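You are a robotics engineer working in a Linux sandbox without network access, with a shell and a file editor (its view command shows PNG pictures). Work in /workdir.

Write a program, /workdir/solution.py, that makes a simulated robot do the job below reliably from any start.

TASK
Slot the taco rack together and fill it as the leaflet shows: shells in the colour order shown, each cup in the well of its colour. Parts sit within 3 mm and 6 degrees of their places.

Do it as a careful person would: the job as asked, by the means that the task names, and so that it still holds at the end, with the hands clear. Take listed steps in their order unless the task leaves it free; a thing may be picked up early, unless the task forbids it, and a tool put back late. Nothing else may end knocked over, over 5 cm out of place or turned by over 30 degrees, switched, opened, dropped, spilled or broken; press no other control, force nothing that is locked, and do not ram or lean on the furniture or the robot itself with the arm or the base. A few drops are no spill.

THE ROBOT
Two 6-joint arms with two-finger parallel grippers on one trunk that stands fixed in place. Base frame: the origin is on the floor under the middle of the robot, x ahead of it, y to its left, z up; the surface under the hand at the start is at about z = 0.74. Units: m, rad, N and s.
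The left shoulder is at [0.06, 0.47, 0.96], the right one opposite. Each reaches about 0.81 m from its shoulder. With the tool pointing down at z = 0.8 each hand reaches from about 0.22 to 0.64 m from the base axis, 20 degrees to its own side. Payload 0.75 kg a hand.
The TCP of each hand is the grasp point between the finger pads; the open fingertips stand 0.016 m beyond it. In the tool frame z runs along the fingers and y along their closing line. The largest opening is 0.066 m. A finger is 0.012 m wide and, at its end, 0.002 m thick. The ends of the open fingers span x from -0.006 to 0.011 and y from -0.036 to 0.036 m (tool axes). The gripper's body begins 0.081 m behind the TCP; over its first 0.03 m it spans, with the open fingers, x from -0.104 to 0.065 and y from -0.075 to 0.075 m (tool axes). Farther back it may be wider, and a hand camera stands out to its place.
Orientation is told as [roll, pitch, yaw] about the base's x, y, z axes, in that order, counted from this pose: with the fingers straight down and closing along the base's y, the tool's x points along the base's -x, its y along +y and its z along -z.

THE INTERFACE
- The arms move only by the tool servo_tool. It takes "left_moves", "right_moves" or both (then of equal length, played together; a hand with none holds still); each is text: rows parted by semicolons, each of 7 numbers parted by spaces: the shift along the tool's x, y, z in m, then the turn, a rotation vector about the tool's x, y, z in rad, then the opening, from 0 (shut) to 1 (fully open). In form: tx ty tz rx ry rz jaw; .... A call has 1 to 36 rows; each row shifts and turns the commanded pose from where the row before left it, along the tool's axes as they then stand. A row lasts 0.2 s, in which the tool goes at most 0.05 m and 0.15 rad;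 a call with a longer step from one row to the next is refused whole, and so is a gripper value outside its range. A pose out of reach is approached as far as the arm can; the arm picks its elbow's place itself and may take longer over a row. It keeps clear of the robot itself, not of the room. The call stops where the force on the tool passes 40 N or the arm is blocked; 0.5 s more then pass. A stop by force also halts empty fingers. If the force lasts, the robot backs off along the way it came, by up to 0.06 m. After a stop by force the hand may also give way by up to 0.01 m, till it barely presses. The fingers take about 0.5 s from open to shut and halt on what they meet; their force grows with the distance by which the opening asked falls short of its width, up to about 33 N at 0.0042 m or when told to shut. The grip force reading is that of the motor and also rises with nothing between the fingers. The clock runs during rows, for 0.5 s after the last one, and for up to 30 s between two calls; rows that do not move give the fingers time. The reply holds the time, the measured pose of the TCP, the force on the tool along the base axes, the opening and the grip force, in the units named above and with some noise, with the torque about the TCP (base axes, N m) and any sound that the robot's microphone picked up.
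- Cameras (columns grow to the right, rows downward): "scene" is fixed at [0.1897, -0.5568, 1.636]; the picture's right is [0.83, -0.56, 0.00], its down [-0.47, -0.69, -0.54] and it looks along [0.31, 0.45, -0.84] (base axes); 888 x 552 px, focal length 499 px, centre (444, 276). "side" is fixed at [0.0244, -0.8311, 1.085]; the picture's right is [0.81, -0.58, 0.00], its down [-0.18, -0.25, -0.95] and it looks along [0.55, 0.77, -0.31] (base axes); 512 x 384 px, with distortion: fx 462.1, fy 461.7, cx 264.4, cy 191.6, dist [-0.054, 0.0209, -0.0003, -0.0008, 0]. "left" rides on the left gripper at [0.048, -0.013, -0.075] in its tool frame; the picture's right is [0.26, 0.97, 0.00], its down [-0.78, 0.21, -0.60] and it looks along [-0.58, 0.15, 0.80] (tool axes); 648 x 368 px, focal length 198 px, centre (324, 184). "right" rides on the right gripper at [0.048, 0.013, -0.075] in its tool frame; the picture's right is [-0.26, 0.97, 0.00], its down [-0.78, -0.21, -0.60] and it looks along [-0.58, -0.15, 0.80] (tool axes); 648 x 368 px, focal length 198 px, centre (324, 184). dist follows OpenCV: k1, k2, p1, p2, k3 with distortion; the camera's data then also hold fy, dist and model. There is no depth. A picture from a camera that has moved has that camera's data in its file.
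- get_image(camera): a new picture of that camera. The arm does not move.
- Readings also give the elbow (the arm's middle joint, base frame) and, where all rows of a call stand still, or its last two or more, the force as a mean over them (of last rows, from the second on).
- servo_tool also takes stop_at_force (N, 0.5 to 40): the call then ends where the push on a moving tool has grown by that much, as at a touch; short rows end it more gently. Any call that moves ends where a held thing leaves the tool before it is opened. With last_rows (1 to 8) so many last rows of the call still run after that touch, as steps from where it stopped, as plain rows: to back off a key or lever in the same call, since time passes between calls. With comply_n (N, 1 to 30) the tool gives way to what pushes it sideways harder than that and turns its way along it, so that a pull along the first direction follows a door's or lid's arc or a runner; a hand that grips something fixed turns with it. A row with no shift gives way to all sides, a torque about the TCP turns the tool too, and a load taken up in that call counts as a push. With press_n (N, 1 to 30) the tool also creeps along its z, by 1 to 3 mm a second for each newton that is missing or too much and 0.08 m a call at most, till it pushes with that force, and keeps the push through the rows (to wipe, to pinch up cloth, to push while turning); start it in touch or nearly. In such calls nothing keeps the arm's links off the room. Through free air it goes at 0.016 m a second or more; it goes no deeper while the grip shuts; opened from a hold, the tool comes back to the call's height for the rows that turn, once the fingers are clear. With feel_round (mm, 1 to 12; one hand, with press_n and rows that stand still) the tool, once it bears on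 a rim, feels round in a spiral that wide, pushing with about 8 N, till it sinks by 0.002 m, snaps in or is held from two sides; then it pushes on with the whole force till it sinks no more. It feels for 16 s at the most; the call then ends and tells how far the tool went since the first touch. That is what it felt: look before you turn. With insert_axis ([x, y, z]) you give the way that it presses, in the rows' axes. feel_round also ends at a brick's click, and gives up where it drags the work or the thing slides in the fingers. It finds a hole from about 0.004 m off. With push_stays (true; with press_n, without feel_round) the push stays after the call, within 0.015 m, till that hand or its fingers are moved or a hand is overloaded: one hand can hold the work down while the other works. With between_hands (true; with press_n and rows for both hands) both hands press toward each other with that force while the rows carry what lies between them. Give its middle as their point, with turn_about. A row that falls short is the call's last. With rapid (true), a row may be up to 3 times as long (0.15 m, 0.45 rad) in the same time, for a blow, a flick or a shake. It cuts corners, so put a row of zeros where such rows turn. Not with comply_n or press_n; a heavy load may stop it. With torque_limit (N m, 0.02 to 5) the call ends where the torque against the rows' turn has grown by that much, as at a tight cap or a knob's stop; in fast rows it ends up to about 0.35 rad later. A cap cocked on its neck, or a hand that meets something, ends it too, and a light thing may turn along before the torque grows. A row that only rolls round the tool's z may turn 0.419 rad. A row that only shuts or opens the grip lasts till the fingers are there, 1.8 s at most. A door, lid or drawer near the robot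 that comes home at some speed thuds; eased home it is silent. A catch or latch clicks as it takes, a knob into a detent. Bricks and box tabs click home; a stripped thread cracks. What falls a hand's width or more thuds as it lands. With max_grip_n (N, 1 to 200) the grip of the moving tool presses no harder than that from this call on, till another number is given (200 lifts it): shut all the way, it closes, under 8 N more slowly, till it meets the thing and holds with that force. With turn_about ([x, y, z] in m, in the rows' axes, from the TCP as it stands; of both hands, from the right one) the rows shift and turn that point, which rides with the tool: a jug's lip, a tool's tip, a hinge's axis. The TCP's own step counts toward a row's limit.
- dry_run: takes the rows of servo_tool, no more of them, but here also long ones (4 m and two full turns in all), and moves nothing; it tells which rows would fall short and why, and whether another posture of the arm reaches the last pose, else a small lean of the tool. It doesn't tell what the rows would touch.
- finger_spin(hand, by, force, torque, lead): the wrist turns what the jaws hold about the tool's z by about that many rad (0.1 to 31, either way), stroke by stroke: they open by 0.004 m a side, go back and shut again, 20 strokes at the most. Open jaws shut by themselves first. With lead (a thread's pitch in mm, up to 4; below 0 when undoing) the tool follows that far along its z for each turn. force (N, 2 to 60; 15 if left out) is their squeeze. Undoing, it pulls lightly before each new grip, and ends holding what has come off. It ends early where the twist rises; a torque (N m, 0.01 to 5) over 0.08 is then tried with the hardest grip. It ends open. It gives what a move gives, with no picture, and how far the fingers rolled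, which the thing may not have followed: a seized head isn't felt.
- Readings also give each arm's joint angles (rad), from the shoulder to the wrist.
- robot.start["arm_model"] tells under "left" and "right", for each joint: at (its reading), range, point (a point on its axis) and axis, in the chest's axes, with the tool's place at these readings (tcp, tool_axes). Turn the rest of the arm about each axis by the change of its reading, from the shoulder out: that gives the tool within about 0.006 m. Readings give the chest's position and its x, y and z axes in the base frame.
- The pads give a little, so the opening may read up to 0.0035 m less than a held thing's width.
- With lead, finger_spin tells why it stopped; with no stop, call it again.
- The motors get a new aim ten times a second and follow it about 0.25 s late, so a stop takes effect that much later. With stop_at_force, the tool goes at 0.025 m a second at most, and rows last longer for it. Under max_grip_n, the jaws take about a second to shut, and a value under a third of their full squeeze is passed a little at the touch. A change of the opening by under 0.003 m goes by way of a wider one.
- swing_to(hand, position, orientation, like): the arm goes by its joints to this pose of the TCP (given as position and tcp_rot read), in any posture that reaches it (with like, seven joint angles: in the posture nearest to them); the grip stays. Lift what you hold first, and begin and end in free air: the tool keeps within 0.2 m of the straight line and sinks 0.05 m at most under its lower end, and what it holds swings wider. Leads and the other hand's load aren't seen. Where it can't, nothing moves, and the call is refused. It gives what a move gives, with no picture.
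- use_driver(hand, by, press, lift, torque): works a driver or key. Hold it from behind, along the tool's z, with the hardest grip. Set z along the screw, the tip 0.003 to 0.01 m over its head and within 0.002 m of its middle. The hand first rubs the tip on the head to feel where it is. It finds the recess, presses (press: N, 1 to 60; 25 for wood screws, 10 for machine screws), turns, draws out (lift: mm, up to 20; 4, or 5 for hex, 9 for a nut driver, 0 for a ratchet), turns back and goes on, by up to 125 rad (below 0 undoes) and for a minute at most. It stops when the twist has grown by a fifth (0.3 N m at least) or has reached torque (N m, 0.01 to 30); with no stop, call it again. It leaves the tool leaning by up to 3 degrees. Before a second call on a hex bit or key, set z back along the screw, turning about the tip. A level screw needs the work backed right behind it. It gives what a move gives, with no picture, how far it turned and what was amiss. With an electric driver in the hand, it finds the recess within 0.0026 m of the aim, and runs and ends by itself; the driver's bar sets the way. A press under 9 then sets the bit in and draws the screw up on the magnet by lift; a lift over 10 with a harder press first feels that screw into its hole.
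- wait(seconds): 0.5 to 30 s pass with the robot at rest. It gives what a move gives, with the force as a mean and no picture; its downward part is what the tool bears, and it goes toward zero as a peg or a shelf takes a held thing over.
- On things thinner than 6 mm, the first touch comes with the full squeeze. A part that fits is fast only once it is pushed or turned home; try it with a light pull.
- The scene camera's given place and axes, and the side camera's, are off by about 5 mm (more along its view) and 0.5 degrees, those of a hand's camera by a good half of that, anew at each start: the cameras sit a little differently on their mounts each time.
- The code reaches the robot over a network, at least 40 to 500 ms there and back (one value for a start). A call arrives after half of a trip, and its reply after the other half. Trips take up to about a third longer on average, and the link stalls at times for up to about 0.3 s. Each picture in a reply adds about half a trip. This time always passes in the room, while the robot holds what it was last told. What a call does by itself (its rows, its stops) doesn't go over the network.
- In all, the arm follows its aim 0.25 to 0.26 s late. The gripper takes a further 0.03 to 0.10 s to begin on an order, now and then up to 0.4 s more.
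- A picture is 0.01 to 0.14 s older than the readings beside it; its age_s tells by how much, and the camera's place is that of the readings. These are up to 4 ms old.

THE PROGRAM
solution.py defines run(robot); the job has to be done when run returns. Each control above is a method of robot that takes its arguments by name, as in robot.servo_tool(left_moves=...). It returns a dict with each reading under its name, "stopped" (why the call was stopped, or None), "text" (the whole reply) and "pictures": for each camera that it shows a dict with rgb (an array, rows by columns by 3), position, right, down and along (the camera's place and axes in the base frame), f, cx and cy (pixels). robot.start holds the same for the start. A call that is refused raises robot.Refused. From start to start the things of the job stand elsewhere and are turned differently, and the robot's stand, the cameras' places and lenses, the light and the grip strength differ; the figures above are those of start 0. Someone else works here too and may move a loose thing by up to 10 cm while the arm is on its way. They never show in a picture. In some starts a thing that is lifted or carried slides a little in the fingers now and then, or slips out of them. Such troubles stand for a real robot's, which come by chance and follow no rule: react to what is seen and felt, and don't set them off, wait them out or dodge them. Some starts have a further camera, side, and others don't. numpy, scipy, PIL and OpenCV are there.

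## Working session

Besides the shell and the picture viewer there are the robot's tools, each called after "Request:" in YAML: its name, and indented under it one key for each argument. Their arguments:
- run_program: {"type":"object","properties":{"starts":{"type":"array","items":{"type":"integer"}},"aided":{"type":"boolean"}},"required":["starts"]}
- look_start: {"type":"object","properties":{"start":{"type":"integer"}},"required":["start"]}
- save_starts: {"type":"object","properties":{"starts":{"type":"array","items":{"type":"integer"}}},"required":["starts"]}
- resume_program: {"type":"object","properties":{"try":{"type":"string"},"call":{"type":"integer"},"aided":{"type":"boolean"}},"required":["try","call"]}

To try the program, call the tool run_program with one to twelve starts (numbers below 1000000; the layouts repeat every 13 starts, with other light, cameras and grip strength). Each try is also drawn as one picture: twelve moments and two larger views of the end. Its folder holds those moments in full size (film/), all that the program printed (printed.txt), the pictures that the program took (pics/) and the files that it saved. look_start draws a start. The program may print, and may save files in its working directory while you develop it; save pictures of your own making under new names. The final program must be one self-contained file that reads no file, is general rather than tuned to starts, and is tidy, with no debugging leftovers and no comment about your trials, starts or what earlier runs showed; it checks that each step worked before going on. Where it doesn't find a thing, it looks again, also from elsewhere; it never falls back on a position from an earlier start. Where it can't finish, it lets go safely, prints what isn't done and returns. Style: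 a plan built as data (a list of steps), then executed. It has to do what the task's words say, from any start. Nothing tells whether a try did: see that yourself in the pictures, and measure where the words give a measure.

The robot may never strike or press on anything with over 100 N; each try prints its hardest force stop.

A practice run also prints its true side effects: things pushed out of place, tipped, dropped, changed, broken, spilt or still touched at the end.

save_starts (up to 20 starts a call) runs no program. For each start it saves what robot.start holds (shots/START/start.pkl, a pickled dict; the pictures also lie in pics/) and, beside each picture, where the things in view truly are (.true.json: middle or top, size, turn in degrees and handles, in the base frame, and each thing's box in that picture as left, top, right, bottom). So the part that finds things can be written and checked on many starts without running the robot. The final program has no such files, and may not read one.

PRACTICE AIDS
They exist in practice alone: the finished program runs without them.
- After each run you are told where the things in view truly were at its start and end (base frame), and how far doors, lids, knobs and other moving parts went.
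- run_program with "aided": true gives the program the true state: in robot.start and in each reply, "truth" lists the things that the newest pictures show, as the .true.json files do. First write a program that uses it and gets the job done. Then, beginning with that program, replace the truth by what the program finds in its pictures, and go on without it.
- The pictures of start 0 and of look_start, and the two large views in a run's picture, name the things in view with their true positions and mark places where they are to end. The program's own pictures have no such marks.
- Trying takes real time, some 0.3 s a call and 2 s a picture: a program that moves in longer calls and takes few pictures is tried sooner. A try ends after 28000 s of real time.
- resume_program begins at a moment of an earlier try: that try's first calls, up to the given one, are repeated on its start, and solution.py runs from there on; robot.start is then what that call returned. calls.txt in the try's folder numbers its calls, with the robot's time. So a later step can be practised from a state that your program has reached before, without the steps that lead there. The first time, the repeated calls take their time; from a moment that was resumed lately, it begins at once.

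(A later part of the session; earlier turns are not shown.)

```bash
cd /workdir/dev; cat src/d_vision.py
```

```text
# ---------------------------------------------------------------- pictures

TABLE_COLOUR = np.array([1.2, 1.0, 0.69])
# hue, its tolerance in degrees, and the saturations at which a tone begins and is certain
TONES = {'red': (0, 14, 0.15, 0.3), 'green': (115, 45, 0.1, 0.25), 'yellow': (42, 10, 0.55, 0.68),
         'orange': (17, 10, 0.55, 0.7), 'brick': (9, 12, 0.46, 0.58), 'wood': (21, 9, 0.1, 0.2),
         'table': (37, 10, 0.1, 0.2)}


def ramp(value, low, high):
    return np.clip((value - low) / (high - low), 0, 1)


def lookup(image, pixels):
    """The image's values at pixel positions of any array shape."""
    grid = (pixels - 0.5).astype(np.float32).reshape(len(pixels), -1, 2)
    values = cv2.remap(image, grid, None, cv2.INTER_LINEAR, borderMode=cv2.BORDER_REPLICATE)
    return values.reshape(pixels.shape[:-1] + image.shape[2:])


def camera_pose(data):
    axes = np.array([data['right'], data['down'], data['along']]).T
    u, _, v = np.linalg.svd(axes)
    return frame(data['position'], u @ v)


class View:
    """A camera's pose and lens, and what may hide things from it."""

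    def __init__(self, pose, f, centre, size, blockers=()):
        self.pose, self.f, self.centre, self.size, self.blockers = pose, f, centre, size, list(blockers)

    def project(self, points):
        local = carry(inverse(self.pose), points)
        return self.centre + self.f * local[..., :2] / np.maximum(local[..., 2:], 0.01)

    def frames(self, pixels, margin=0):
        return ((pixels > margin) & (pixels < self.size - margin)).all(-1)

    def shows(self, points, others=()):
        inside = self.frames(self.project(points), 4) & ((points - self.pose[:3, 3]) @ self.pose[:3, 2] > 0.02)
        inside[inside] = ~hidden(self.pose[:3, 3], points[inside], self.blockers + list(others))
        return inside

    def range_to(self, pose):
        return norm(pose[:3, 3] - self.pose[:3, 3])


class Picture(View):
    """A view with its white-balanced picture."""

    def __init__(self, data, pose, gain=(1, 1, 1), blockers=()):
        rgb = np.asarray(data['rgb'])
        super().__init__(pose, data['f'], np.array([data['cx'], data['cy']]), np.array(rgb.shape[1::-1]), blockers)
        if 'dist' in data:
            lens = [np.array([[self.f, 0, data['cx']], [0, fy, data['cy']], [0, 0, 1]])
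                    for fy in (data.get('fy', self.f), self.f)]
            rgb = cv2.undistort(rgb, lens[0], np.asarray(data['dist'], float), None, lens[1])
        rgb = rgb.astype(np.float32) / 255
        burnt = ramp(rgb.max(2, keepdims=True), 0.88, 0.98)
        self.rgb = rgb * (burnt + (1 - burnt) * np.float32(gain))
        self.maps = {}

    def table_gain(self):
        """The white balance that gives the table top its known colour."""
        spots = at_height(grid((0.22, 0.62), (-0.5, 0.45), 0.01), TABLE)
        colours = lookup(self.rgb, self.project(spots[self.shows(spots)]))
        colours = colours[(colours[:, 0] > 1.2 * colours[:, 2]) & (colours[:, 1] > 0.2) & (colours.max(1) < 0.9)]
        if len(colours) < 50:
            return np.ones(3)
        return TABLE_COLOUR / np.median(colours / colours[:, 1:2], 0)

    def tone(self, name, blur=0):
        """How much each pixel is of the named colour, from 0 to 1."""
        if (name, blur) not in self.maps:
            self.maps[name, blur] = cv2.GaussianBlur(self.tone(name), (0, 0), blur) if blur else self.classify(name)
        return self.maps[name, blur]

    def classify(self, name):
        if 'planes' not in self.maps:
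            smooth = cv2.GaussianBlur(self.rgb, (0, 0), 0.7)
            self.maps['planes'] = cv2.split(smooth) + cv2.split(cv2.cvtColor(smooth, cv2.COLOR_RGB2HSV))
        red, green, blue, hue, saturation, value = self.maps['planes']
        if name == 'dark':
            around = cv2.morphologyEx(value, cv2.MORPH_CLOSE, np.ones((17, 17)))
            return ramp(1 - value / (around + 0.01), 0.15, 0.45)
        if name == 'grey':
            return ramp(abs(red - blue) / (red + green + blue + 0.1), 0.11, 0.06) * ramp(value, 0.7, 0.5)
        if name == 'salsa':
            return np.maximum(self.tone('red'), self.tone('brick'))
        if name == 'paper':
            return ramp(saturation, 0.32, 0.22) * ramp(value / np.median(value), 0.5, 0.7)
        if name == 'teal':
            return ramp((green - red) / (green + 0.03), 0.02, 0.13) * ramp((blue - red) / (green + 0.03), -0.27, -0.12)
        if name == 'purple':
            return (ramp((blue - green) / (green + 0.03), -0.04, 0.05) * ramp((red - green) / (green + 0.03), 0, 0.1)
                    * ramp(red / (blue + 0.01), 1.5, 1.25))
        middle, tolerance, faint, full = TONES[name]
        return (ramp(abs(wrap(hue - middle, 360)), 1.3 * tolerance, 0.7 * tolerance)
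                * ramp(saturation, faint, full) * ramp(saturation * value, 0.02, 0.045)).astype(np.float32)


# ---------------------------------------------------------------- fitting shapes to pictures

Marks = namedtuple('Marks', 'point along out tone outline')
Fit = namedtuple('Fit', 'pose support count spread')


def visible_marks(picture, parts, pose, others=(), pitch=3.0):
    """The marks of a rigid group of parts, (shape, place in the group), that the picture should show."""
    bodies = [(shape, pose @ place) for shape, place in parts]
    found = []
    eye = picture.pose[:3, 3]
    for (shape, place), (_, body) in zip(parts, bodies):
        sight = carry(inverse(body), eye) - shape.point
        left, right = (sight * shape.left).sum(1) > 0, (sight * shape.right).sum(1) > 0
        index = np.flatnonzero((left != right) | (left & shape.crease))
        points = carry(body, shape.point[index])
        lengths = np.linalg.norm(picture.project(carry(body, shape.point[index] + shape.along[index]))
                                 - picture.project(points), axis=1)
        keep = np.diff(np.floor(np.cumsum(np.minimum(lengths / pitch, 1))), prepend=0) > 0
        keep[keep] = picture.shows(points[keep], bodies + list(others))
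        alike = [other for other in (*bodies, *others) if other[0].colour == shape.colour and other[1] is not body]
        if shape.colour and alike:
            keep[keep] = ~hidden(eye, 3 * carry(body, (shape.point + MM * shape.out)[index[keep]]) - 2 * eye, alike)
        index = index[keep]
        found.append((carry(place, shape.point[index]), unit(shape.along[index]) @ place[:3, :3].T,
                      shape.out[index] @ place[:3, :3].T, shape.tone[index],
                      (left != right)[index] | shape.painted[index]))
    return Marks(*(np.concatenate(column) for column in zip(*found)))


def cast(picture, marks, pose):
    """Where the marks fall in the picture, and their outward normals there."""
    pixels = picture.project(carry(pose, marks.point))
    along = unit(picture.project(carry(pose, marks.point + 0.2 * MM * marks.along)) - pixels)
    normals = along[:, ::-1] * [1, -1]
    out = picture.project(carry(pose, marks.point + 0.2 * MM * marks.out)) - pixels
    return pixels, normals * np.where((normals * out).sum(1, keepdims=True) < 0, -1, 1)


def contrast(picture, marks, pixels, normals, reach):
    """How much more each outline mark has its colour just inside than just outside; pixels may hold many guesses."""
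    scores = np.zeros(pixels.shape[:-1])
    for name in set(marks.tone[marks.outline]):
        chosen = marks.outline & (marks.tone == name)
        image, at, step = picture.tone(name, reach * 0.6), pixels[..., chosen, :], normals[chosen] * reach
        inner, outer = lookup(image, at - step), lookup(image, at + step)
        scores[..., chosen] = inner - outer if name != 'dark' else lookup(image, at) - lookup(image, at + 3 * step)
    return scores * picture.frames(pixels)


def search(picture, parts, pose, slack, others=(), rng=None, reaches=(6, 5, 4, 3, 2, 2, 1.5, 1.5)):
    """A rough fit by colour: guesses drawn within the slack close in on the best outline."""
    rng = rng or np.random.default_rng(0)
    mean, spread = np.zeros(slack.shape[1]), np.eye(slack.shape[1])
    for reach in reaches:
        here = nudged(pose, slack @ mean)
        marks = visible_marks(picture, parts, here, others, pitch=6.0)
        if marks.outline.sum() < 5:
            return here
        guesses = mean + rng.standard_normal((500, len(mean))) @ spread.T
        steps = guesses @ slack.T
        offsets = marks.point @ pose[:3, :3].T
        angles = np.linalg.norm(steps[:, 3:], axis=1)[:, None, None] + 1e-9
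        axes = steps[:, None, 3:] / angles
        swing = np.cross(axes, offsets)
        points = offsets + np.sin(angles) * swing + (1 - np.cos(angles)) * np.cross(axes, swing)
        pixels = picture.project(points + pose[:3, 3] + steps[:, None, :3])
        scores = contrast(picture, marks, pixels, cast(picture, marks, here)[1], reach).sum(1) / marks.outline.sum()
        best = guesses[np.argsort(0.004 * (guesses ** 2).sum(1) - scores)[:25]]
        mean = best[:10].mean(0)
        spread = np.linalg.cholesky(np.cov(best.T) * 1.2 + 0.15 * spread @ spread.T)
    return nudged(pose, slack @ mean)


def edge_offsets(picture, marks, pixels, normals, reach):
    """How far along its normal each mark's edge lies in the picture, and how clear it is."""
    offsets = np.arange(-reach - 2, reach + 2.1, 0.5)
    line = pixels[:, None] + normals[:, None] * offsets[:, None]
    across = normals[:, None, ::-1] * [1, -1]
    colour = sum(lookup(picture.rgb, line + across * k) for k in (-1, 0, 1)) / 3
    slope = colour[:, 2:] - colour[:, :-2]
    shading = (slope * unit(colour[:, 1:-1] + 0.01)).sum(2)
    strength = np.sqrt(np.maximum(6 * (slope ** 2).sum(2) - 5.8 * shading ** 2, 0))
    strength /= colour.mean((1, 2))[:, None] + 0.1
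    favour = np.ones_like(strength)
    for name in set(marks.tone[marks.outline]):
        chosen = marks.outline & (marks.tone == name)
        tone = lookup(picture.tone(name), line[chosen])
        drop = np.pad(tone[:, :-6] - tone[:, 6:], ((0, 0), (2, 2)), 'edge')
        favour[chosen] = (0.3 + ramp(drop, -0.1, 0.6)) * ((shading[chosen] > 0) if name == 'dark' else drop > -0.2)
    peaks = (strength[:, 1:-1] >= strength[:, :-2]) & (strength[:, 1:-1] > strength[:, 2:])
    score = (np.sqrt(strength) * favour)[:, 1:-1] * peaks * np.exp(-0.5 * (offsets[2:-2] / reach) ** 2)
    rows, best = np.arange(len(pixels)), score.argmax(1) + 1
    before, peak, after = (strength[rows, best + k] for k in (-1, 0, 1))
    shift = np.clip(0.25 * (before - after) / np.minimum(before - 2 * peak + after, -1e-6), -0.3, 0.3)
    return offsets[best + 1] + shift, ramp(peak, 0.015, 0.08) * np.minimum(favour[rows, best], 1) * peaks[rows, best - 1]


def coloured(picture, marks, pixels, normals):
    """Which marks have their colour close inside them."""
    found = np.ones(len(pixels), bool)
    for name in set(marks.tone) - {'dark'}:
        chosen = marks.tone == name
        inside = pixels[chosen, None] - normals[chosen, None] * np.array([[1], [2.5], [5]])
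        found[chosen] = lookup(picture.tone(name), inside).max(1) > 0.15
    return found


def leverage(view, marks, pose):
    """For each mark, how many pixels a step of the pose moves it across its edge."""
    pixels, normals = cast(view, marks, pose)
    points = carry(pose, marks.point)
    depths = (points - view.pose[:3, 3]) @ view.pose[:3, 2]
    pull = np.c_[normals * view.f, -(normals * (pixels - view.centre)).sum(1)] / depths[:, None]
    pull = pull @ view.pose[:3, :3].T
    return np.c_[pull, np.cross(points - pose[:3, 3], pull)]


def edge_terms(picture, marks, pose, reach):
    """For each mark: its leverage, its offset from its edge in the picture, and its weight."""
    offsets, weights = edge_offsets(picture, marks, *cast(picture, marks, pose), reach)
    return leverage(picture, marks, pose), offsets, weights * np.where(marks.outline, 1, 0.3)


def refine(picture, parts, prior, slack, start=None, others=(), reaches=(5, 4, 3, 2, 2, 1.5)):
    """A fine fit to the picture's edges; the prior pose may be off by the columns of slack."""
    pose = prior if start is None else start
    u, sizes, _ = np.linalg.svd(slack, full_matrices=False)
    stiffness = u @ np.diag(1 / (sizes ** 2 + 1e-10)) @ u.T + 1e10 * (np.eye(6) - u @ u.T)
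    for reach in reaches:
        marks = visible_marks(picture, parts, pose, others)
        if len(marks.point) < 8:
            return Fit(pose, 0.0, 0, slack @ slack.T)
        slopes, offsets, weights = edge_terms(picture, marks, pose, reach)
        step, scale = np.zeros(6), max(0.5, reach / 3)
        for _ in range(4):
            trust = weights / (1 + ((offsets - slopes @ step) / scale) ** 2) ** 2
            normal = (slopes.T * trust) @ slopes + stiffness
            step = np.linalg.solve(normal, slopes.T @ (trust * offsets) + stiffness @ gap(pose, prior))
        pose = nudged(pose, step)
    pixels, normals = cast(picture, marks, pose)
    agrees = (abs(offsets - slopes @ step) < 1.0) & (weights > 0.2) & coloured(picture, marks, pixels, normals)
    agrees = agrees[marks.outline]
    return Fit(pose, float(agrees.mean()) if len(agrees) else 0.0, int(agrees.sum()), np.linalg.inv(normal))


def locate(picture, parts, prior, slack, others=(), searches=2):
    """The best of several fits near a prior pose."""
    rng = np.random.default_rng(0)
    starts = [prior] + [search(picture, parts, prior, slack, others, rng) for _ in range(searches)]
    fits = [refine(picture, parts, prior, slack, start, others, (3, 2.5, 2, 2, 1.5, 1.5)) for start in starts]
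    return max(fits, key=lambda fit: fit.count * fit.support)


def clipped(polygon, near=0.015):
    """What is left of a polygon, in a camera's frame, ahead of that camera."""
    kept = []
    for a, b in zip(polygon, np.roll(polygon, -1, 0)):
        if a[2] > near:
            kept.append(a)
        if (a[2] > near) != (b[2] > near):
            kept.append(a + (b - a) * (near - a[2]) / (b[2] - a[2]))
    return np.array(kept)


def silhouette(view, bodies):
    mask = np.zeros(view.size[::-1], np.uint8)
    for shape, pose in bodies:
        triangles = carry(inverse(view.pose) @ pose, shape.triangles)
        ahead = (triangles[..., 2] > 0.015).sum(1)
        for polygon in [*triangles[ahead == 3], *map(clipped, triangles[ahead % 3 > 0])]:
            pixels = view.centre + view.f * polygon[:, :2] / polygon[:, 2:]
            cv2.fillConvexPoly(mask, np.round((pixels - 0.5) * 4).astype(np.int32), 1, shift=2)
    return mask


def likeness(picture, parts, pose, others=()):
    """How well the parts' colours fill their silhouette and end there, from 0 to 1; what is hidden doesn't count."""
    whole = silhouette(picture, [(shape, pose @ place) for shape, place in parts if len(shape.tone)])
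    tone = np.max([picture.tone(name) for shape, _ in parts for name in set(shape.tone) - {'dark'}], axis=0)
    nearer = [body for body in others if picture.range_to(body[1]) < picture.range_to(pose) and body[0] is not BOARD]
    plain = [(shape, pose @ place) for shape, place in parts if not len(shape.tone)]
    shown = silhouette(picture, picture.blockers + nearer + plain) == 0
    rim = max(2, int(0.12 * np.sqrt(whole.sum())))
    around = cv2.dilate(whole, np.ones((2 * rim + 1,) * 2)) > whole
    inside = tone[shown & (whole > 0)]
    return float(inside.sum() / (len(inside) + tone[shown & around].sum() + 0.15 * whole.sum() + 1))


def rough_guesses(picture, parts, rest, period, key, region):
    """Scored poses of the parts in one rest, with their key point wherever the region shows its colour."""
    tone, point = key
    bare = View(picture.pose, picture.f, picture.centre, picture.size)
    seeds = at_height(region, carry(rest, point)[2])
    pixels = picture.project(seeds)
    seeds = seeds[(lookup(picture.tone(tone, 1.0), pixels) > 0.25) & picture.frames(pixels)]
    cells = np.unique(np.floor(seeds / 0.1), axis=0, return_inverse=True)[1].ravel()
    for cell in set(cells):
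        middle = seeds[cells == cell].mean(0)
        shifts = seeds[cells == cell] - middle
        reach = float(np.clip(np.round(4 * MM * picture.f / norm(middle - picture.pose[:3, 3])), 2, 7))
        for yaw in np.arange(*period, 0.012 / max(shape.radius for shape, _ in parts)):
            pose = flat(0, 0, 0, yaw) @ rest
            pose[:3, 3] += middle - carry(pose, point)
            marks = visible_marks(bare, parts, pose, pitch=2 * reach)
            if marks.outline.sum() >= 8:
                pixels = picture.project(carry(pose, marks.point) + shifts[:, None])
                scores = contrast(picture, marks, pixels, cast(picture, marks, pose)[1], reach).sum(1)
                yield scores.max() / (marks.outline.sum() + 5), frame(shifts[scores.argmax()]) @ pose


def spot(picture, parts, rests, key, region, others=(), most=5):
    """(merit, pose) of the likeliest places of the parts in a region, each in one of the rests (pose, yaw range)."""
    guesses = [guess for rest, period in rests for guess in rough_guesses(picture, parts, rest, period, key, region)]
    found, tried = [], []
    for score, pose in sorted(guesses, key=lambda guess: -guess[0]):
        if len(found) == most or score < 0.05:
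            break
        if all(norm(pose[:3, 3] - other[:3, 3]) > 0.03 or abs(pose[:3, 2] @ other[:3, 2]) < 0.9 for other in tried):
            tried.append(pose)
            slack = freedom(pose, frame(pose[:3, 3]), [5 * MM, 5 * MM, 2 * MM, 0.3 * DEG, 0.3 * DEG, 5 * DEG])
            rough = search(picture, parts, pose, slack, others, reaches=(3, 2, 2, 1.5, 1.5))
            fit = refine(picture, parts, pose, slack, rough, others, reaches=(2, 2, 1.5))
            found.append((np.sqrt(fit.support * likeness(picture, parts, fit.pose, others)), fit.pose))
    return found
```

```bash
cd /workdir/dev; cat src/e_arm.py src/g_plan.py; cat lg.py; cat res.sh
```

```text
# ---------------------------------------------------------------- the arms

SHOULDERS = {'left': np.array([0.06, 0.47, 0.96]), 'right': np.array([0.06, -0.47, 0.96])}
UPPER_ARM, FOREARM, HAND, CRANK = 0.30585, 0.300, 0.1997, 0.1962
JOINT_LOW = np.array([-2.9, -1.7, 0.1, -2.1, 0.27, -2.85])
JOINT_HIGH = np.array([2.9, 1.14, 3.0, 2.1, 2.12, 2.85])
REACH = 0.578
OPEN = 0.066
DOWN = np.diag([-1.0, 1.0, -1.0])
WIND_UP = np.array([5, 14, 8, 6, 6, 6]) * 1e-3
BIAS_LIMITS = np.array([0.015] * 3 + [0.03] * 3)
OFFSET_SIZES = np.array([0.02, 0.015, 0.015, 0.04, 0.04, 0.08])


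class Trouble(Exception):
    """Something did not go as it should."""


def links_at(side, joints):
    """The poses of the upper arm, the forearm and the tool, each with z along it."""
    upper = frame(SHOULDERS[side], about(Z, joints[0]) @ about(Y, joints[1] + CRANK))
    fore = upper @ frame(Z * UPPER_ARM, about(Y, joints[2] - CRANK))
    hand = fore @ frame(Z * FOREARM, about(Z, joints[3]) @ about(Y, joints[4]) @ about(Z, joints[5]))
    return upper, fore, hand @ frame(Z * HAND)


def tool_at(side, joints):
    return links_at(side, joints)[2]


def wrist_of(side, tools):
    return tools[..., :3, 3] - HAND * tools[..., :3, 2] - SHOULDERS[side]


def joints_for(side, tools):
    x, y, z = np.moveaxis(wrist_of(side, tools), -1, 0)
    bend = np.arccos(np.clip((x * x + y * y + z * z - UPPER_ARM ** 2 - FOREARM ** 2) / (2 * UPPER_ARM * FOREARM), -1, 1))
    swing = np.arctan2(y, x)
    lift = np.arctan2(np.hypot(x, y), z) - np.arctan2(FOREARM * np.sin(bend), UPPER_ARM + FOREARM * np.cos(bend))
    hand = about(Y, -lift - bend) @ about(Z, -swing) @ tools[..., :3, :3]
    return np.stack([swing, lift - CRANK, bend + CRANK, np.arctan2(hand[..., 1, 2], hand[..., 0, 2]),
                     np.arccos(np.clip(hand[..., 2, 2], -1, 1)), np.arctan2(hand[..., 2, 1], -hand[..., 2, 0])], -1)


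def strain(side, tools, spare=0.0):
    """How awkward poses are for the arm; endless where it can't take them, even with the spare share of its margins."""
    stretch = np.linalg.norm(wrist_of(side, tools), axis=-1)
    costs, near = np.full(stretch.shape, np.inf), stretch < REACH + 0.01 * spare
    joints = joints_for(side, tools[near])
    able = ((joints > JOINT_LOW - 0.07 * spare) & (joints < JOINT_HIGH + 0.07 * spare)).all(-1)
    roll, pitch, twist = joints[:, 3:].T
    costs[near] = np.where(able, excess(stretch[near], REACH - 0.03, 0.015) + excess(abs(roll), 1.3, 0.5)
                           + excess(abs(pitch - 1.25), 0.6, 0.15) + excess(abs(twist), 1.8, 0.5), np.inf)
    return costs


def smooth(side, poses):
    """Whether the arm can go through the poses with no joint having to jump."""
    return abs(np.diff(joints_for(side, np.array(poses)), axis=0)).max(initial=0) < 0.4


def within_reach(side, tool):
    """The pose, drawn toward the shoulder as far as the arm's length asks."""
    wrist = wrist_of(side, tool)
    over = norm(wrist[:2]) - np.sqrt(max((REACH - MM) ** 2 - wrist[2] ** 2, 0))
    return frame(np.r_[-unit(wrist[:2]) * max(over, 0), 0]) @ tool


def lag(joints, way):
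    """How far each joint's aim must lead it, against weight and friction, when it turns that way."""
    out = UPPER_ARM * np.sin(joints[1] + CRANK) + FOREARM * np.sin(joints[1] + joints[2])
    return (np.array([0, 1.5 - 43 * out, -4, 0, 0, 0]) + way * np.array([2, 2 + 27 * out, 6.7, 3.3, 3, 2])) * 1e-3


def pointing(position, heading, tilt=0.0):
    """A tool pose with the camera behind it, looking along the heading, and the fingers tilted that way."""
    return frame(position, about(Z, heading) @ about(Y, -tilt) @ DOWN)


def twist_and_lean(side, tool):
    """The tool's turn about the vertical, counted round from the arm's bearing, and its lean within that."""
    rotation = tool[:3, :3] @ DOWN
    wrist = wrist_of(side, tool)
    bearing = np.arctan2(wrist[1], wrist[0])
    twist = bearing + wrap(np.arctan2(rotation[1, 0] - rotation[0, 1], rotation[0, 0] + rotation[1, 1]) - bearing)
    return np.r_[twist, turn_of(about(Z, -twist) @ rotation)]


def shares(count):
    """Shares of a way that start and end gently."""
    return (1 - np.cos(np.pi * np.arange(1, count + 1) / count)) / 2


def line(start, end, pace=0.02):
    """Poses on the straight way between two, with at most about pace metres from one to the next."""
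    step = gap(start, end)
    count = int(np.ceil(1.5 * max(norm(step[:3]), 0.3 * norm(step[3:]), 1e-6) / pace))
    return [nudged(start, step * share) for share in shares(count)]


def steady_line(start, end, pace):
    """Poses on the straight way between two, evenly spaced."""
    step = gap(start, end)
    count = int(np.ceil(max(norm(step[:3]), 0.15 * norm(step[3:]), 1e-6) / pace))
    return [nudged(start, step * (index + 1) / count) for index in range(count)]


def route(side, start, end, pace=0.03):
    """Poses on a way that stays within reach and unwinds the wrist; what is upright at both ends stays so."""
    ends = np.array([np.r_[(wrist_of(side, tool) + SHOULDERS[side])[:2], tool[2, 3], twist_and_lean(side, tool)]
                     for tool in (start, end)])
    step = ends[1] - ends[0]
    length = max(norm(step[:3]), norm(end[:3, 3] - start[:3, 3]), 0.3 * norm(step[3:]), 1e-6)
    poses = []
    for share in shares(int(np.ceil(1.5 * length / pace))):
        x, y, z, twist, *lean = ends[0] + step * share
        rotation = about(Z, twist) @ turn(lean) @ DOWN
        poses.append(within_reach(side, frame((x + HAND * rotation[0, 2], y + HAND * rotation[1, 2], z), rotation)))
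    return poses


def joint_route(side, start, end, pace=0.08):
    """Poses on the way on which all joints turn evenly."""
    first, last = joints_for(side, np.array([start, end]))
    count = int(np.ceil(1.5 * max(*abs(last - first) * (1.6, 1.6, 1.2, 1, 1, 0.8), 1e-6) / pace))
    return [tool_at(side, first + (last - first) * share) for share in shares(count)]


def drawn_mount(side):
    s = 1 if side == 'left' else -1
    return camera_pose({'position': (0.0482, -0.0126 * s, -0.0745), 'right': (0.2560 * s, 0.9667, 0),
                        'down': (-0.7757, 0.2053 * s, -0.5968), 'along': (-0.5769, 0.1528 * s, 0.8024)})


class Arm:
    """One arm with its camera. Poses are true ones: the offsets of the joints' readings are allowed for."""

    def __init__(self, robot, side):
        self.robot, self.side, self.sign = robot, side, 1 if side == 'left' else -1
        self.offsets, self.bias, self.way = np.zeros(6), np.zeros(6), np.zeros(6)
        self.mount, self.gain, self.jaw = drawn_mount(side), None, 1.0
        self.lens = Picture(robot.start['pictures'][side], SAME)
        self.read(robot.start)
        self.lose_track()

    def read(self, reply):
        roll, pitch, yaw = reply[self.side + '_tcp_rot']
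        self.reading = frame(reply[self.side + '_position'], about(Z, yaw) @ about(Y, pitch) @ about(X, roll) @ DOWN)
        self.joints = joints_for(self.side, self.reading)
        self.width = reply[self.side + '_width']

    def lose_track(self):
        """Go on from the measured pose, where the robot's commanded pose isn't known."""
        self.aim, self.goal, self.passed, self.on_track = self.reading, self.pose, self.joints, False

    def swing(self, pose):
        """Go to a pose by the joints, through free air; the commanded pose is known again after that."""
        joints = joints_for(self.side, pose) - self.offsets
        aim = tool_at(self.side, joints + lag(joints, 0))
        orientation = Rotation.from_matrix(aim[:3, :3] @ DOWN).as_euler('xyz')
        posture = np.insert(joints * (-self.sign, 1, 1, -self.sign, 1, -self.sign), 2, 0)
        self.read(self.robot.swing_to(hand=self.side, position=aim[:3, 3].tolist(), orientation=orientation.tolist(),
                                      like=posture.tolist()))
        self.aim, self.goal, self.passed, self.bias, self.on_track = aim, pose, joints, np.zeros(6), True

    @property
    def pose(self):
        return tool_at(self.side, self.joints + self.offsets)

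    @property
    def bodies(self):
        upper, fore, tool = links_at(self.side, self.joints + self.offsets)
        return [(LINK, upper), (LINK, fore)] + hand_bodies(self.width, tool)

    def send(self, aims):
        """Command the poses, one a row, and take the readings after them."""
        rows, last = [], self.aim
        for aim in aims:
            step = gap(last, aim)
            count = int(np.ceil(max(norm(step[:3]) / 0.048, norm(step[3:]) / 0.145, 1e-9)))
            for _ in range(count):
                local = (step.reshape(2, 3) @ last[:3, :3]).ravel() / count
                last = nudged(last, step / count)
                rows.append((' '.join(f'{value:.6f}' for value in (*local, self.jaw)), last))
        for first in range(0, len(rows), 36):
            texts, poses = zip(*rows[first:first + 36])
            reply = self.robot.servo_tool(**{self.side + '_moves': ';'.join(texts)})
            self.read(reply)
            self.aim = poses[-1]
            if reply['stopped'] or 'out of reach' in reply['text']:
                self.lose_track()
                raise Trouble(f'the {self.side} arm stopped: {reply["stopped"] or "out of reach"}')

    def follow(self, poses):
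        """Go through the poses, leading each joint by its lag."""
        if np.isinf(strain(self.side, np.array(poses[-1:]), spare=1)).any() or not smooth(self.side, poses):
            raise Trouble(f'the {self.side} arm cannot reach there')
        aims = []
        for pose in poses:
            wanted = joints_for(self.side, nudged(pose, self.bias)) - self.offsets
            moves = abs(wanted - self.passed) > 1.5e-3
            self.way = np.where(moves, np.sign(wanted - self.passed), self.way)
            self.passed = np.where(moves, wanted, self.passed)
            aims.append(tool_at(self.side, wanted + lag(wanted, self.way)))
        self.goal = poses[-1]
        self.send(aims)

    def shift(self, pose, pace=0.02):
        self.follow(line(self.goal, pose, pace))

    def settle(self, pose, tolerance, tries=5):
        """Bring the hand within the tolerance of a pose in free air, each joint set to carry on downward."""
        joints = joints_for(self.side, pose)
        wind_up = WIND_UP * np.where(joints_for(self.side, raised(pose, -0.01)) - joints < -1.5e-3, -1, 1)
        run_in = [tool_at(self.side, joints - wind_up * share) for share in (1, 1, 0.6, 0.3, 0.1, 0)]
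        for attempt in range(tries):
            self.follow(line(self.goal, run_in[0], 0.012)[:-1] + run_in)
            miss = gap(self.pose, pose)
            if max(norm(miss[:3] * (1, 1, 0.4)), norm(miss[3:] * (0.05, 0.05, 0.12))) < tolerance * (1 + attempt / 5):
                return
            self.bias = np.clip(self.bias + (0.8 if attempt == 0 else 0.55) * miss, -BIAS_LIMITS, BIAS_LIMITS)

    def relax(self):
        """Stop pushing sideways on what the hand touches, and press down on it only lightly."""
        pose = raised(self.pose, -1.5 * MM)
        self.passed = joints_for(self.side, nudged(pose, self.bias)) - self.offsets
        self.follow([pose])

    def set_jaws(self, width, wait=True):
        self.jaw = float(np.clip(width / OPEN, 0, 1))
        if wait:
            self.send([self.aim] * 2)

    def view_from(self, tool):
        return View(tool @ self.mount, self.lens.f, self.lens.centre, self.lens.size, pair(FINGERS, OPEN, tool))

    def look(self):
        reply = self.robot.get_image(camera=self.side)
        data, camera = reply['pictures'][self.side], self.pose @ self.mount
        fingers = pair(FINGERS, self.width, self.pose)
        if self.gain is None:
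            self.gain = Picture(data, camera, blockers=fingers).table_gain()
        return Picture(data, camera, self.gain, fingers)

    def wobble(self, pose, scale=1.0):
        """How far a pose that this hand's camera sees may be off through the hand's own pose."""
        return freedom(pose, self.pose, [0.7 * MM] * 3 + [0.25 * DEG] * 3) * scale


def find_mount(side, pictures, widths):
    """Where a camera truly sits on its hand, from the fingers in its pictures; also the share of edges that agree."""
    drawn_at, rng, fits = drawn_mount(side), np.random.default_rng(0), []
    for picture in pictures:
        picture.pose, picture.blockers = drawn_at, []
    wide = freedom(SAME, drawn_at, [2.5 * MM] * 3 + [0.25 * DEG] * 3)
    for attempt in range(16):
        picture, edges = pictures[attempt % len(pictures)], pair(FINGER_EDGES, widths[attempt % len(pictures)])
        if attempt < 2:
            rough = search(picture, edges, SAME, wide, rng=rng, reaches=(8, 7, 6, 5, 4, 3, 2, 2))
        else:
            rough = search(picture, edges, nudged(SAME, wide @ rng.standard_normal(6)), wide / 2, rng=rng)
        pose, slack, supports = SAME, wide, []
        for picture, width in zip(pictures, widths):
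            fit = refine(picture, pair(FINGER_EDGES, width), pose, slack, rough)
            pose, rough, slack = fit.pose, fit.pose, np.linalg.cholesky(fit.spread)
            supports.append(fit.support)
        fits.append((inverse(pose) @ drawn_at, np.mean(supports)))
        if fits[-1][1] > 0.8:
            break
    return max(fits, key=lambda fit: fit[1])


def find_offsets(sightings, board):
    """The offsets of both arms' joint readings, the board's pose, and the misfit of each sighting of it.

    A sighting holds the side, the joint readings and the board's pose in the tool frame.
    """
    def unpack(values):
        offsets = dict(zip(SHOULDERS, values[:12].reshape(2, 6) * OFFSET_SIZES))
        return offsets, nudged(board, np.r_[values[12:14] * 12 * MM, 0, 0, 0, values[14] * 2 * DEG])

    def misfits(values):
        offsets, pose = unpack(values)
        return np.array([gap(tool_at(side, joints + offsets[side]), pose @ inverse(seen))
                         for side, joints, seen in sightings]) / ([0.6 * MM] * 3 + [0.2 * DEG] * 3)

    values = least_squares(lambda v: np.r_[misfits(v).ravel(), v], np.zeros(15), loss='soft_l1').x
    return (*unpack(values), np.sqrt((misfits(values) ** 2).mean(1)))


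# ---------------------------------------------------------------- planning

PALM_FLOOR = (Shape(prism(oblong(2, 3), TABLE, TABLE + 0.02)), SAME)
PARKING_COST = 5.0
REGRIP_COST = 3.0
HAUL_STEPS = 14
SIGHT_ANGLE = 12 * DEG

Choice = namedtuple('Choice', 'cost side grip tool')
Haul = namedtuple('Haul', 'cost way side pinch steps in_the_way')


def crowding(room, least, ample):
    return np.where(room < least, np.inf, 4 * excess(ample, room, ample - least))


def nearness(tools, jaws, bodies):
    """The cost of how near the hand comes to the bodies at tool poses."""
    return (crowding(clearance(carry(tools, finger_points(jaws)), bodies), 0, 6 * MM)
            + crowding(clearance(carry(tools, PALM_POINTS), [*bodies, PALM_FLOOR]), 6 * MM, 22 * MM))


def awkwardness(side, tools, jaws=OPEN, bodies=()):
    """The cost of working at tool poses: the arm's strain there and just above, and the hand's nearness to the bodies."""
    costs = strain(side, tools)
    able = np.isfinite(costs)
    costs[able] += strain(side, raised(tools[able], 0.05)) / 3
    if bodies:
        costs[able] += nearness(tools[able], jaws, bodies)
    return costs


def taking(side, kind, poses, bodies=()):
    """The cost of taking a thing at poses, for each twin and grip."""
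    tools = poses[..., None, None, :, :] @ (kind.twins[:, None] @ kind.grips.tool)
    return awkwardness(side, tools, kind.jaws, bodies) + kind.grips.cost


def leaving(side, kind, poses, bodies=(), neighbours=()):
    """The least cost of leaving a thing at poses, for each grip; neighbours are bodies in the thing's own frame."""
    grips = kind.twins[:, None] @ kind.grips.held
    costs = awkwardness(side, poses[..., None, None, :, :] @ grips, kind.release, bodies)
    if neighbours:
        costs += nearness(STANDING @ grips, kind.release, [(shape, STANDING @ place) for shape, place in neighbours])
    return costs.min(-2)


def best_carry(kind, start, end, bodies):
    """The arm and the grip that best take a thing from one pose to another."""
    choices = []
    for side in SHOULDERS:
        costs = taking(side, kind, start, bodies) + leaving(side, kind, end, bodies)
        twin, grip = np.unravel_index(costs.argmin(), costs.shape)
        choices.append(Choice(costs.min(), side, grip, kind.twins[twin] @ kind.grips.tool[grip]))
    return min(choices, key=lambda choice: choice.cost)


def best_stopover(kind, start, end, spots, bodies, reserved):
    """(cost, spot) of the best place on the table to put a thing down on its way; it may change hands there."""
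    poses = flat(*spots.T[..., None], TABLE, np.arange(0, 2 * np.pi / len(kind.twins), 15 * DEG)).reshape(-1, 4, 4)
    poses = poses[clearance(carry(poses, kind.points), [*bodies[len(FURNITURE):], *reserved]) > 0.035]
    first, second = np.full((2, len(poses)), np.inf)
    for side in SHOULDERS:
        first = np.minimum(first, (taking(side, kind, start, bodies).min(0) + leaving(side, kind, poses)).min(-1))
        second = np.minimum(second, (taking(side, kind, poses).min(-2) + leaving(side, kind, end, bodies)).min(-1))
    ways = 5 * np.linalg.norm(poses[:, :3, 3] - start[:3, 3], axis=1)
    best = np.inf, None
    for index in np.argsort(first + second + ways)[:60]:
        if first[index] + second[index] + ways[index] >= best[0]:
            break
        cost = (best_carry(kind, start, poses[index], bodies).cost + ways[index]
                + max(second[index], min(taking(side, kind, poses[index], bodies).min() for side in SHOULDERS)))
        best = min(best, (cost, poses[index]), key=lambda option: option[0])
    return best


def remoteness(kind, pose):
    """How far the nearer arm must stretch to take a thing with the fingers tilted most."""
    tools = pose @ kind.twins @ kind.grips.tool[-1]
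    return min(np.linalg.norm(wrist_of(side, tools), axis=-1).min() for side in SHOULDERS)


def best_tug(thing, bodies):
    """(cost, side, tug) of the tug that best swings a shell toward where it can be taken."""
    kind, pose, options = thing.kind, thing.pose, []
    for side, tug in itertools.product(SHOULDERS, SHELL_TUGS):
        tools, after = pose @ np.array([between(*tug[:2], share) for share in (0, 0.5, 1)]), pose @ tug[2]
        cost = awkwardness(side, tools, OPEN, bodies).max()
        if np.isfinite(cost):
            gain = remoteness(kind, pose) - remoteness(kind, after)
            cost += min(*(taking(arm, kind, after, bodies).min() for arm in SHOULDERS), 40 - gain / 0.003 if gain > 0.003 else np.inf)
            cost += crowding(clearance(carry(after, kind.points), bodies[len(FURNITURE):]), 3 * MM, 0.025)
        options.append((cost, side, tug))
    return min(options, key=lambda option: option[0])


def building_effort(stations, seats, things):
    """The cost of filling the seats with the board at each station; the worse of two like parts counts."""
    total = np.zeros(len(stations))
    fetch = {(thing, side): taking(side, thing.kind, thing.pose).min(0) for thing in things for side in SHOULDERS}
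    for seat in seats:
        able = np.isfinite(total)
        rack = [(other.kind.shape, inverse(seat.place) @ other.place) for other in SEATS[:SEATS.index(seat)]]
        setting = {side: leaving(side, seat.kind, stations[able] @ seat.place, neighbours=rack) for side in SHOULDERS}
        costs = np.max([np.min([(fetch[thing, side] + setting[side]).min(-1) for side in SHOULDERS], 0)
                        for thing in things if thing.kind is seat.kind], 0)
        if seat.kind.stands:
            least = min(fetch[thing, side].min() for thing in things if thing.kind is seat.kind for side in SHOULDERS)
            relayed = np.min([(setting[side] + seat.kind.grips.cost).min(-1) for side in SHOULDERS], 0)
            costs = np.minimum(costs, relayed + PARKING_COST + 2 + min(least, 20))
        total[able] += costs
    return total


def room_round_board(poses, points):
    """How far the points stay from the board's outline, for each pose of the board."""
    return (abs(carry(inverse(poses), points)[..., :2]) - np.array(BOARD_SIZE[:2]) / 2).max(-1).min(-1)


def board_ways(start, stations, rng):
    """Curved ways of the board to stations, and their costs: short ones on which it trails its wells are best."""
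    handle = X * WELLS['red'][0]
    first, last = carry(start, handle), carry(stations, [handle])
    bend = (first + last) / 2 + rng.normal(0, 0.06, last.shape) * (1, 1, 0)
    t = np.linspace(0, 1, HAUL_STEPS + 1)[:, None]
    points = (1 - t) ** 2 * first + 2 * t * (1 - t) * bend + t ** 2 * last
    yaws = yaw_of(start) + wrap(yaw_of(stations) - yaw_of(start))[:, None] * t.T ** rng.uniform(1, 2, (len(stations), 1))
    ways = frame(points, about(Z, yaws)) @ frame(-handle)
    skids = (inverse(ways[:, :-1]) @ ways[:, 1:])[..., 1, 3] - 0.06 * np.diff(yaws)
    return ways, 12 * np.linalg.norm(np.diff(points, axis=1), axis=2).sum(1) + 20 * abs(skids).sum(1)


def first_pull(way, bodies):
    """(cost, side, pinch, steps) of the first pull, of the fewest easy ones that take the board along a way."""
    options = list(itertools.product(SHOULDERS, BOARD_PINCHES))
    costs = np.array([awkwardness(side, way @ tool, jaws, bodies) + cost for side, (tool, jaws, cost) in options])
    rest, first = np.zeros(len(way)), None
    for start in range(len(way) - 2, -1, -1):
        pulls = np.maximum.accumulate(costs[:, start:], axis=1)[:, 1:] / 2 + REGRIP_COST + rest[start + 1:]
        rest[start], first = pulls.min(), np.unravel_index(pulls.argmin(), pulls.shape)
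    return (rest[0], *options[first[0]], first[1] + 1)


def plan_haul(board, seats, parts, fixed, hauls):
    """The best way to slide the board to where the arms can fill it; None if it is best left where it is."""
    rng = np.random.default_rng(hauls)
    loose = [thing for thing in parts if thing.bearer is None and thing.kind.stands]
    barriers = [carry(thing.pose, thing.kind.points) for thing in fixed + parts if thing not in loose and thing.root is not board]
    barriers = [points[points[:, 2] < TABLE + 0.06] for points in barriers]
    barriers.append(at_height(grid((TABLE_FRONT, TABLE_FRONT + MM), (-0.5, 0.5), 0.01), TABLE))
    start = level(board.pose)
    spots = np.vstack([grid((0.26, 0.49), (-0.18, 0.19), 0.025), start[:2, 3] + grid((-0.03, 0.04), (-0.03, 0.04), 0.03)])
    stations = flat(*spots.T[..., None], TABLE, yaw_of(start) + np.arange(-170, 171, 10) * DEG).reshape(-1, 4, 4)
    for points in barriers:
        stations = stations[room_round_board(stations, points) > 0.02]
    efforts = building_effort(stations, seats, parts)
    chosen = np.tile(np.argsort(efforts + 2 * abs(wrap(yaw_of(stations) - yaw_of(start))))[:250], 10)
    ways, costs = board_ways(start, stations[chosen], rng)
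    costs += efforts[chosen]
    for points in barriers:
        rooms = room_round_board(ways, points)
        costs += crowding(rooms - np.minimum(rooms[:, :1] - 0.025, 0), 0.015, 0.025).max(1)
    swept = np.zeros((len(loose), len(ways)), bool)
    for row, thing in zip(swept, loose):
        rooms = room_round_board(ways, carry(thing.pose, thing.kind.points))
        row[:] = rooms.min(1) < np.minimum(rooms[:, 0] - 3 * MM, 0.02)
    costs += PARKING_COST * swept.sum(0)
    best, to_beat = None, building_effort(start[None], seats, parts)[0] - 1 - 1.5 * hauls
    for index in np.argsort(costs)[:120]:
        if costs[index] + REGRIP_COST >= to_beat:
            break
        in_the_way = list(itertools.compress(loose, swept[:, index]))
        bodies = FURNITURE + [thing.body for thing in fixed + parts if thing not in in_the_way and thing.root is not board]
        cost, *pull = first_pull(ways[index], bodies)
        if costs[index] + cost < to_beat:
            to_beat = costs[index] + cost
            best = Haul(to_beat, ways[index], *pull, in_the_way)
    return best


def viewpoints(arm, target, distances=(0.2, 0.24, 0.29), twists=(0,)):
    """Tool poses from which the hand's camera sees a point just over the fingertips."""
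    away = target - SHOULDERS[arm.side]
    sight = about(Y, -SIGHT_ANGLE) @ Z
    return np.array([pointing(target, np.arctan2(away[1], away[0]) + swing * DEG, (90 - elevation) * DEG - SIGHT_ANGLE)
                     @ frame(rotation=about(Z, twist * DEG)) @ frame(-arm.mount[:3, 3] - distance * sight)
                     for swing, elevation, distance, twist
                     in itertools.product(range(-60, 61, 20), (22, 32, 45, 60), distances, twists)])


def doubt(view, shape, pose, slack, others):
    """How far (in mm, squared) a shape's ends might still be off once it is fitted to the view."""
    marks = visible_marks(view, [(shape, SAME)], pose, others, pitch=6.0)
    slopes = leverage(view, marks, pose)[marks.outline] @ slack if len(marks.point) else np.zeros((0, slack.shape[1]))
    scaled = slack * np.repeat([1, shape.radius], 3)[:, None] / MM
    return np.trace(scaled @ np.linalg.inv(slopes.T @ slopes + np.eye(slack.shape[1])) @ scaled.T)


def hand_points(width):
    return np.vstack([finger_points(width), PALM_POINTS])


def clear_way(side, start, end, points, bodies, routes, margin=0.022):
    """The lowest way between two tool poses that keeps the points, which ride with the tool, clear; or None."""
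    for height, router in itertools.product(np.arange(min(start[2, 3], end[2, 3]), TABLE + 0.36, 0.02), routes):
        ends = [within_reach(side, raised(pose, height - pose[2, 3])) if height > pose[2, 3] else pose for pose in (start, end)]
        middle = router(side, *ends)
        way = line(start, ends[0], 0.03) + middle + line(ends[1], end, 0.025)
        if (np.isfinite(strain(side, np.array(way), spare=1)).all() and smooth(side, way)
                and clearance(carry(np.array([ends[0]] + middle), points), bodies).min() > margin):
            return way
    return None
exec(open('/workdir/dev/lib.py').read())
def log(run): return pickle.load(open(f'/workdir/runs/{run}/log.pkl','rb'))
def dec(d): return {**d,'rgb':cv2.imdecode(d['rgb'],1)} if np.ndim(d['rgb'])<3 else d
NAMED = {'f1': FINGERS[1], 'f-1': FINGERS[-1], 'palm': PALM, 'wrist': WRIST, 'link': LINK}
KINDS={k.name:k for k in globals().copy().values() if isinstance(k,Kind)}
def views(run): return pickle.load(open(f'/workdir/runs/{run}/views.pkl','rb'))
def vp(L,v): return Picture(dec(L[v['call']][2]['pictures'][v['camera']]),v['pose'],v['gain'],[(NAMED[k],p) for k,p in v['blockers']])
def vdraw(L,v,k=1.0,crop=None):
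    p=vp(L,v); B=[(KINDS[n].shape,q) for n,q in v['things']]
    im=overlay(p,[([(B[v['thing']][0],I4)],B[v['thing']][1],(0,255,0)),([(BOARD,I4)],B[0][1],(255,0,255))],k,crop,B)
    cv2.putText(im,'%d %s %s'%(v['call'],v['camera'],v['tag']),(3,14),0,.5,(0,255,255),1); return im
def raw(L,c):
    (cam,d),=L[c][2]['pictures'].items(); im=dec(d)['rgb'][...,::-1].copy(); cv2.putText(im,'%d %s'%(c,cam),(3,14),0,.5,(0,255,255),1); return im
def zoom(L,v,size=(430,300),margin=1.25):
    p=vp(L,v); n,q=v['things'][v['thing']]; px=p.project(carry(q,KINDS[n].shape.corners)); px=np.clip(px,0,p.size); c=(px.min(0)+px.max(0))/2
    k=min(np.array(size)/(np.ptp(px,axis=0)*margin+20)); h=np.array(size)/k/2; c=np.clip(c,np.minimum(h,p.size/2),np.maximum(p.size-h,p.size/2)); lo=np.maximum(c-h,0); im=vdraw(L,v,k,(*lo,*(c+h)))
    out=np.zeros((size[1],size[0],3),np.uint8); im=im[:size[1],:size[0]]; out[:im.shape[0],:im.shape[1]]=im; return out
def sheet(run,calls,cols=3,**k):
    L=log(run); V=views(run); mont([zoom(L,[v for v in V if v['call']==c][-1],**k) for c in calls],'/workdir/dev/v/a.png',cols)
#!/bin/bash
# res.sh RUN CALL [STOP_AFTER text] [extra files]: build a solution that resumes from a checkpoint
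cd /workdir/dev
python - "$1" "$2" "$3" > /tmp/resume.py <<'P'
import pickle,sys,base64
d=pickle.load(open('/workdir/runs/%s/checks.pkl'%sys.argv[1],'rb'))[int(sys.argv[2])]
print('import base64\nRESUME = pickle.loads(base64.b64decode(%r))'%base64.b64encode(d))
if sys.argv[3]: print('STOP_AFTER = %r'%sys.argv[3])
P
shift; shift; shift; ./build.sh /tmp/resume.py "$@"
```

View /workdir/dev/v/a.png

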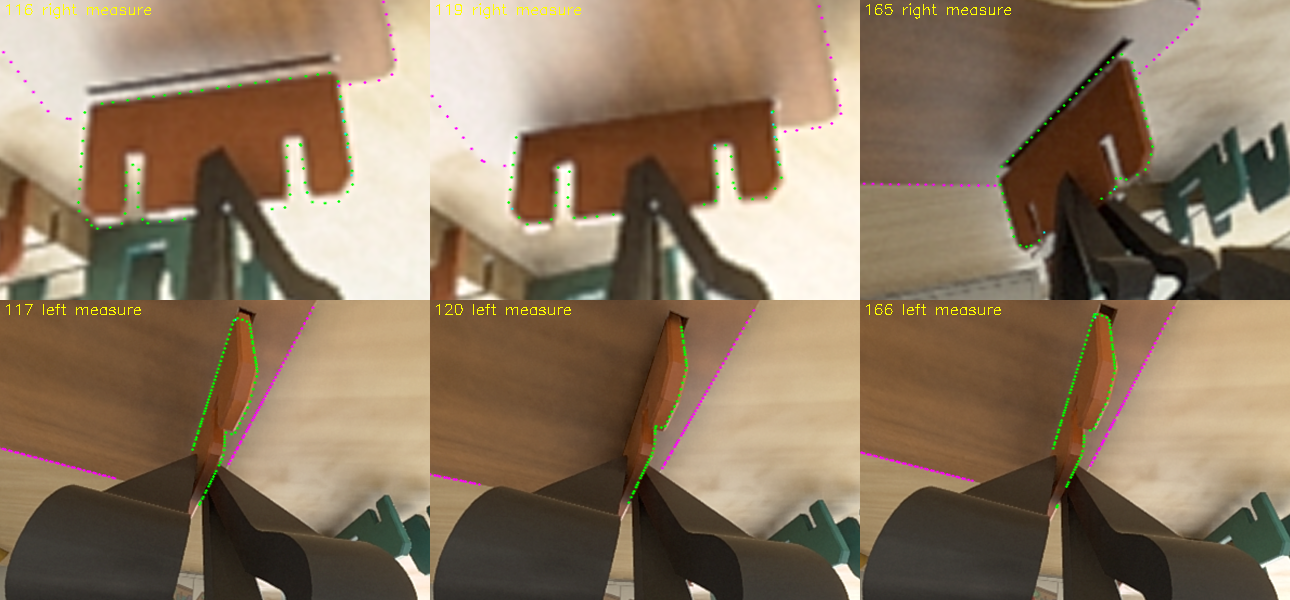

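```bash
cd /workdir/runs; grep -n "" 024_start1/notes.txt | sed -n '/\[10[0-9] /,/\[13[0-9] /p' | cut -c1-220 | head -50
```

```text
66:[100 282s]   fit l holder merit 0.50 sup 0.71 296 [-1.  -0.7 -0.7][-0.1 -0.   0.2] T[ 2  1 -1] y0 t0
67:[100 282s]   cand holder 0.49 [57 18] T[2 1 0] y0 t0 | 0.36 [62 18] T[52  0  0] y-0 t0
68:[100 282s]   fit l holder merit 0.50 sup 0.71 294 [-0.  -0.1 -0.7][-0.1 -0.   0. ] T[ 2  1 -1] y0 t0
69:[100 282s]   fit l holder merit 0.35 sup 0.42 193 [-0.1 -0.1 -0.3][ 0.  0. -0.] T[52  0  0] y-0 t0
70:[100 282s]   fit l holder merit 0.14 sup 0.31 83 [-0.1  0.1 -0.2][0. 0. 0.] T[-2 70  0] y-0 t0
71:[102 288s]   fit l holder merit 0.52 sup 0.62 216 [ 0.1  0.5 -0.9][-0.2 -0.   0. ] T[ 2  1 -1] y0 t0
72:[102 288s]   cand holder 0.52 [57 18] T[2 1 0] y0 t0 | 0.34 [52 19] T[-48   1   0] y-0 t0
73:[102 288s]   fit l holder merit 0.51 sup 0.61 214 [ 0.  -0.  -0.9][-0.2 -0.  -0. ] T[ 2  1 -1] y0 t0
74:[102 288s]   fit l holder merit 0.35 sup 0.46 139 [ 0.  -0.  -1.1][ 0.  -0.1 -0. ] T[-48   1  -1] y-0 t0
75:[102 288s]   fit l holder merit 0.04 sup 0.17 50 [ 0.3  0.3 -0.7][ 0.  -0.1  0.3] T[20 69 -1] y0 t0
76:[102 288s]   meas cross foot 1 sup 0.46 d [ 0.2  0.1 -0. ][0.1 0.  0.1]  T[ 2  2 -1] y0 t0 B T[-4  2 -2] y0 t0
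77:[104 298s]   settle l 2 [-0.1 -0.8 -0.4][-0.  -0.2  0. ] bias [ 1.7 -0.4  2. ][-0.  -0.3  0.1]
78:[106 302s]   shut 3.70 [-0.1 -0.4  0.2][ 0.2 -0.1 -0.1]
79:[108 304s]   meas cross foot 1 sup 0.70 d [ 0.9  0.3 -0.1][ 0.2 -0.5  0.1]  T[3 1 0] y0 t0 B T[-4  2 -2] y0 t0
80:[108 304s] SET_IN
81:[110 309s] watch True range 0.37 [ -7.8 -32.2  16.3]
82:[112 309s]   meas cross foot 2 sup 0.68 d [-0.   0.6  0.8][0.2 0.2 0.8] seat [-1.   2.2 29.5][-3.8  0.7  0.1] T[4 1 1] y1 t4 B T[0 4 0] y1 t0
83:[115 318s]   settle l 3 [-0.8 -0.   0.4][ 0.2 -0.  -0.1] bias [ 0.9 -1.3  2. ][-0.  -0.1  0. ]
84:[117 318s]   meas cross foot 2 sup 0.68 d [0.5 0.1 0.3][ 0.1 -0.5 -0.2] seat [-0.5 -2.  14.9][-3.8 -0.7 -0.7] T[4 0 0] y-0 t4 B T[0 3 0] y0 t0
85:[117 318s] lower
86:[120 322s]   meas cross foot 2 sup 0.80 d [-0.4  0.4 -3.8][0.5 0.6 0.1] seat [ 1.7  0.  -3.2][0.1 0.1 0.1] T[ 3  0 -4] y1 t0 B T[0 3 0] y0 t0
87:[120 322s] lowered True
88:[123 325s]   meas cross foot 2 sup 0.73 d [ 0.1 -0.1 -0.6][-0.6 -0.1  0.1] seat [-0.6 -0.8 10.6][-0.7  0.9  0.2] T[ 3  1 -4] y1 t0 B T[-1  3 -2] y1 t0
89:[125 330s]   settle l 2 [-0.   0.1  1. ][ 0.2 -0.1 -0.1] bias [ 1.4 -1.7  2. ][ 0.  -0.3 -0.1]
90:[127 330s]   meas cross foot 2 sup 0.70 d [ 0.8 -0.3  3.8][-0.6 -1.6 -0. ] seat [ 0.7 -1.  18.1][-3.8 -1.5 -0.1] T[4 1 0] y0 t3 B T[-1  3 -1] y1 t0
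91:[127 330s] lower
92:[130 335s]   meas cross foot 2 sup 0.77 d [-0.3  0.7 -3.9][0.5 1.2 0.2] seat [ 1.8  0.2 -3.2][1.3 0.5 0.1] T[ 3  1 -4] y1 t1 B T[-1  3  0] y1 t0
```

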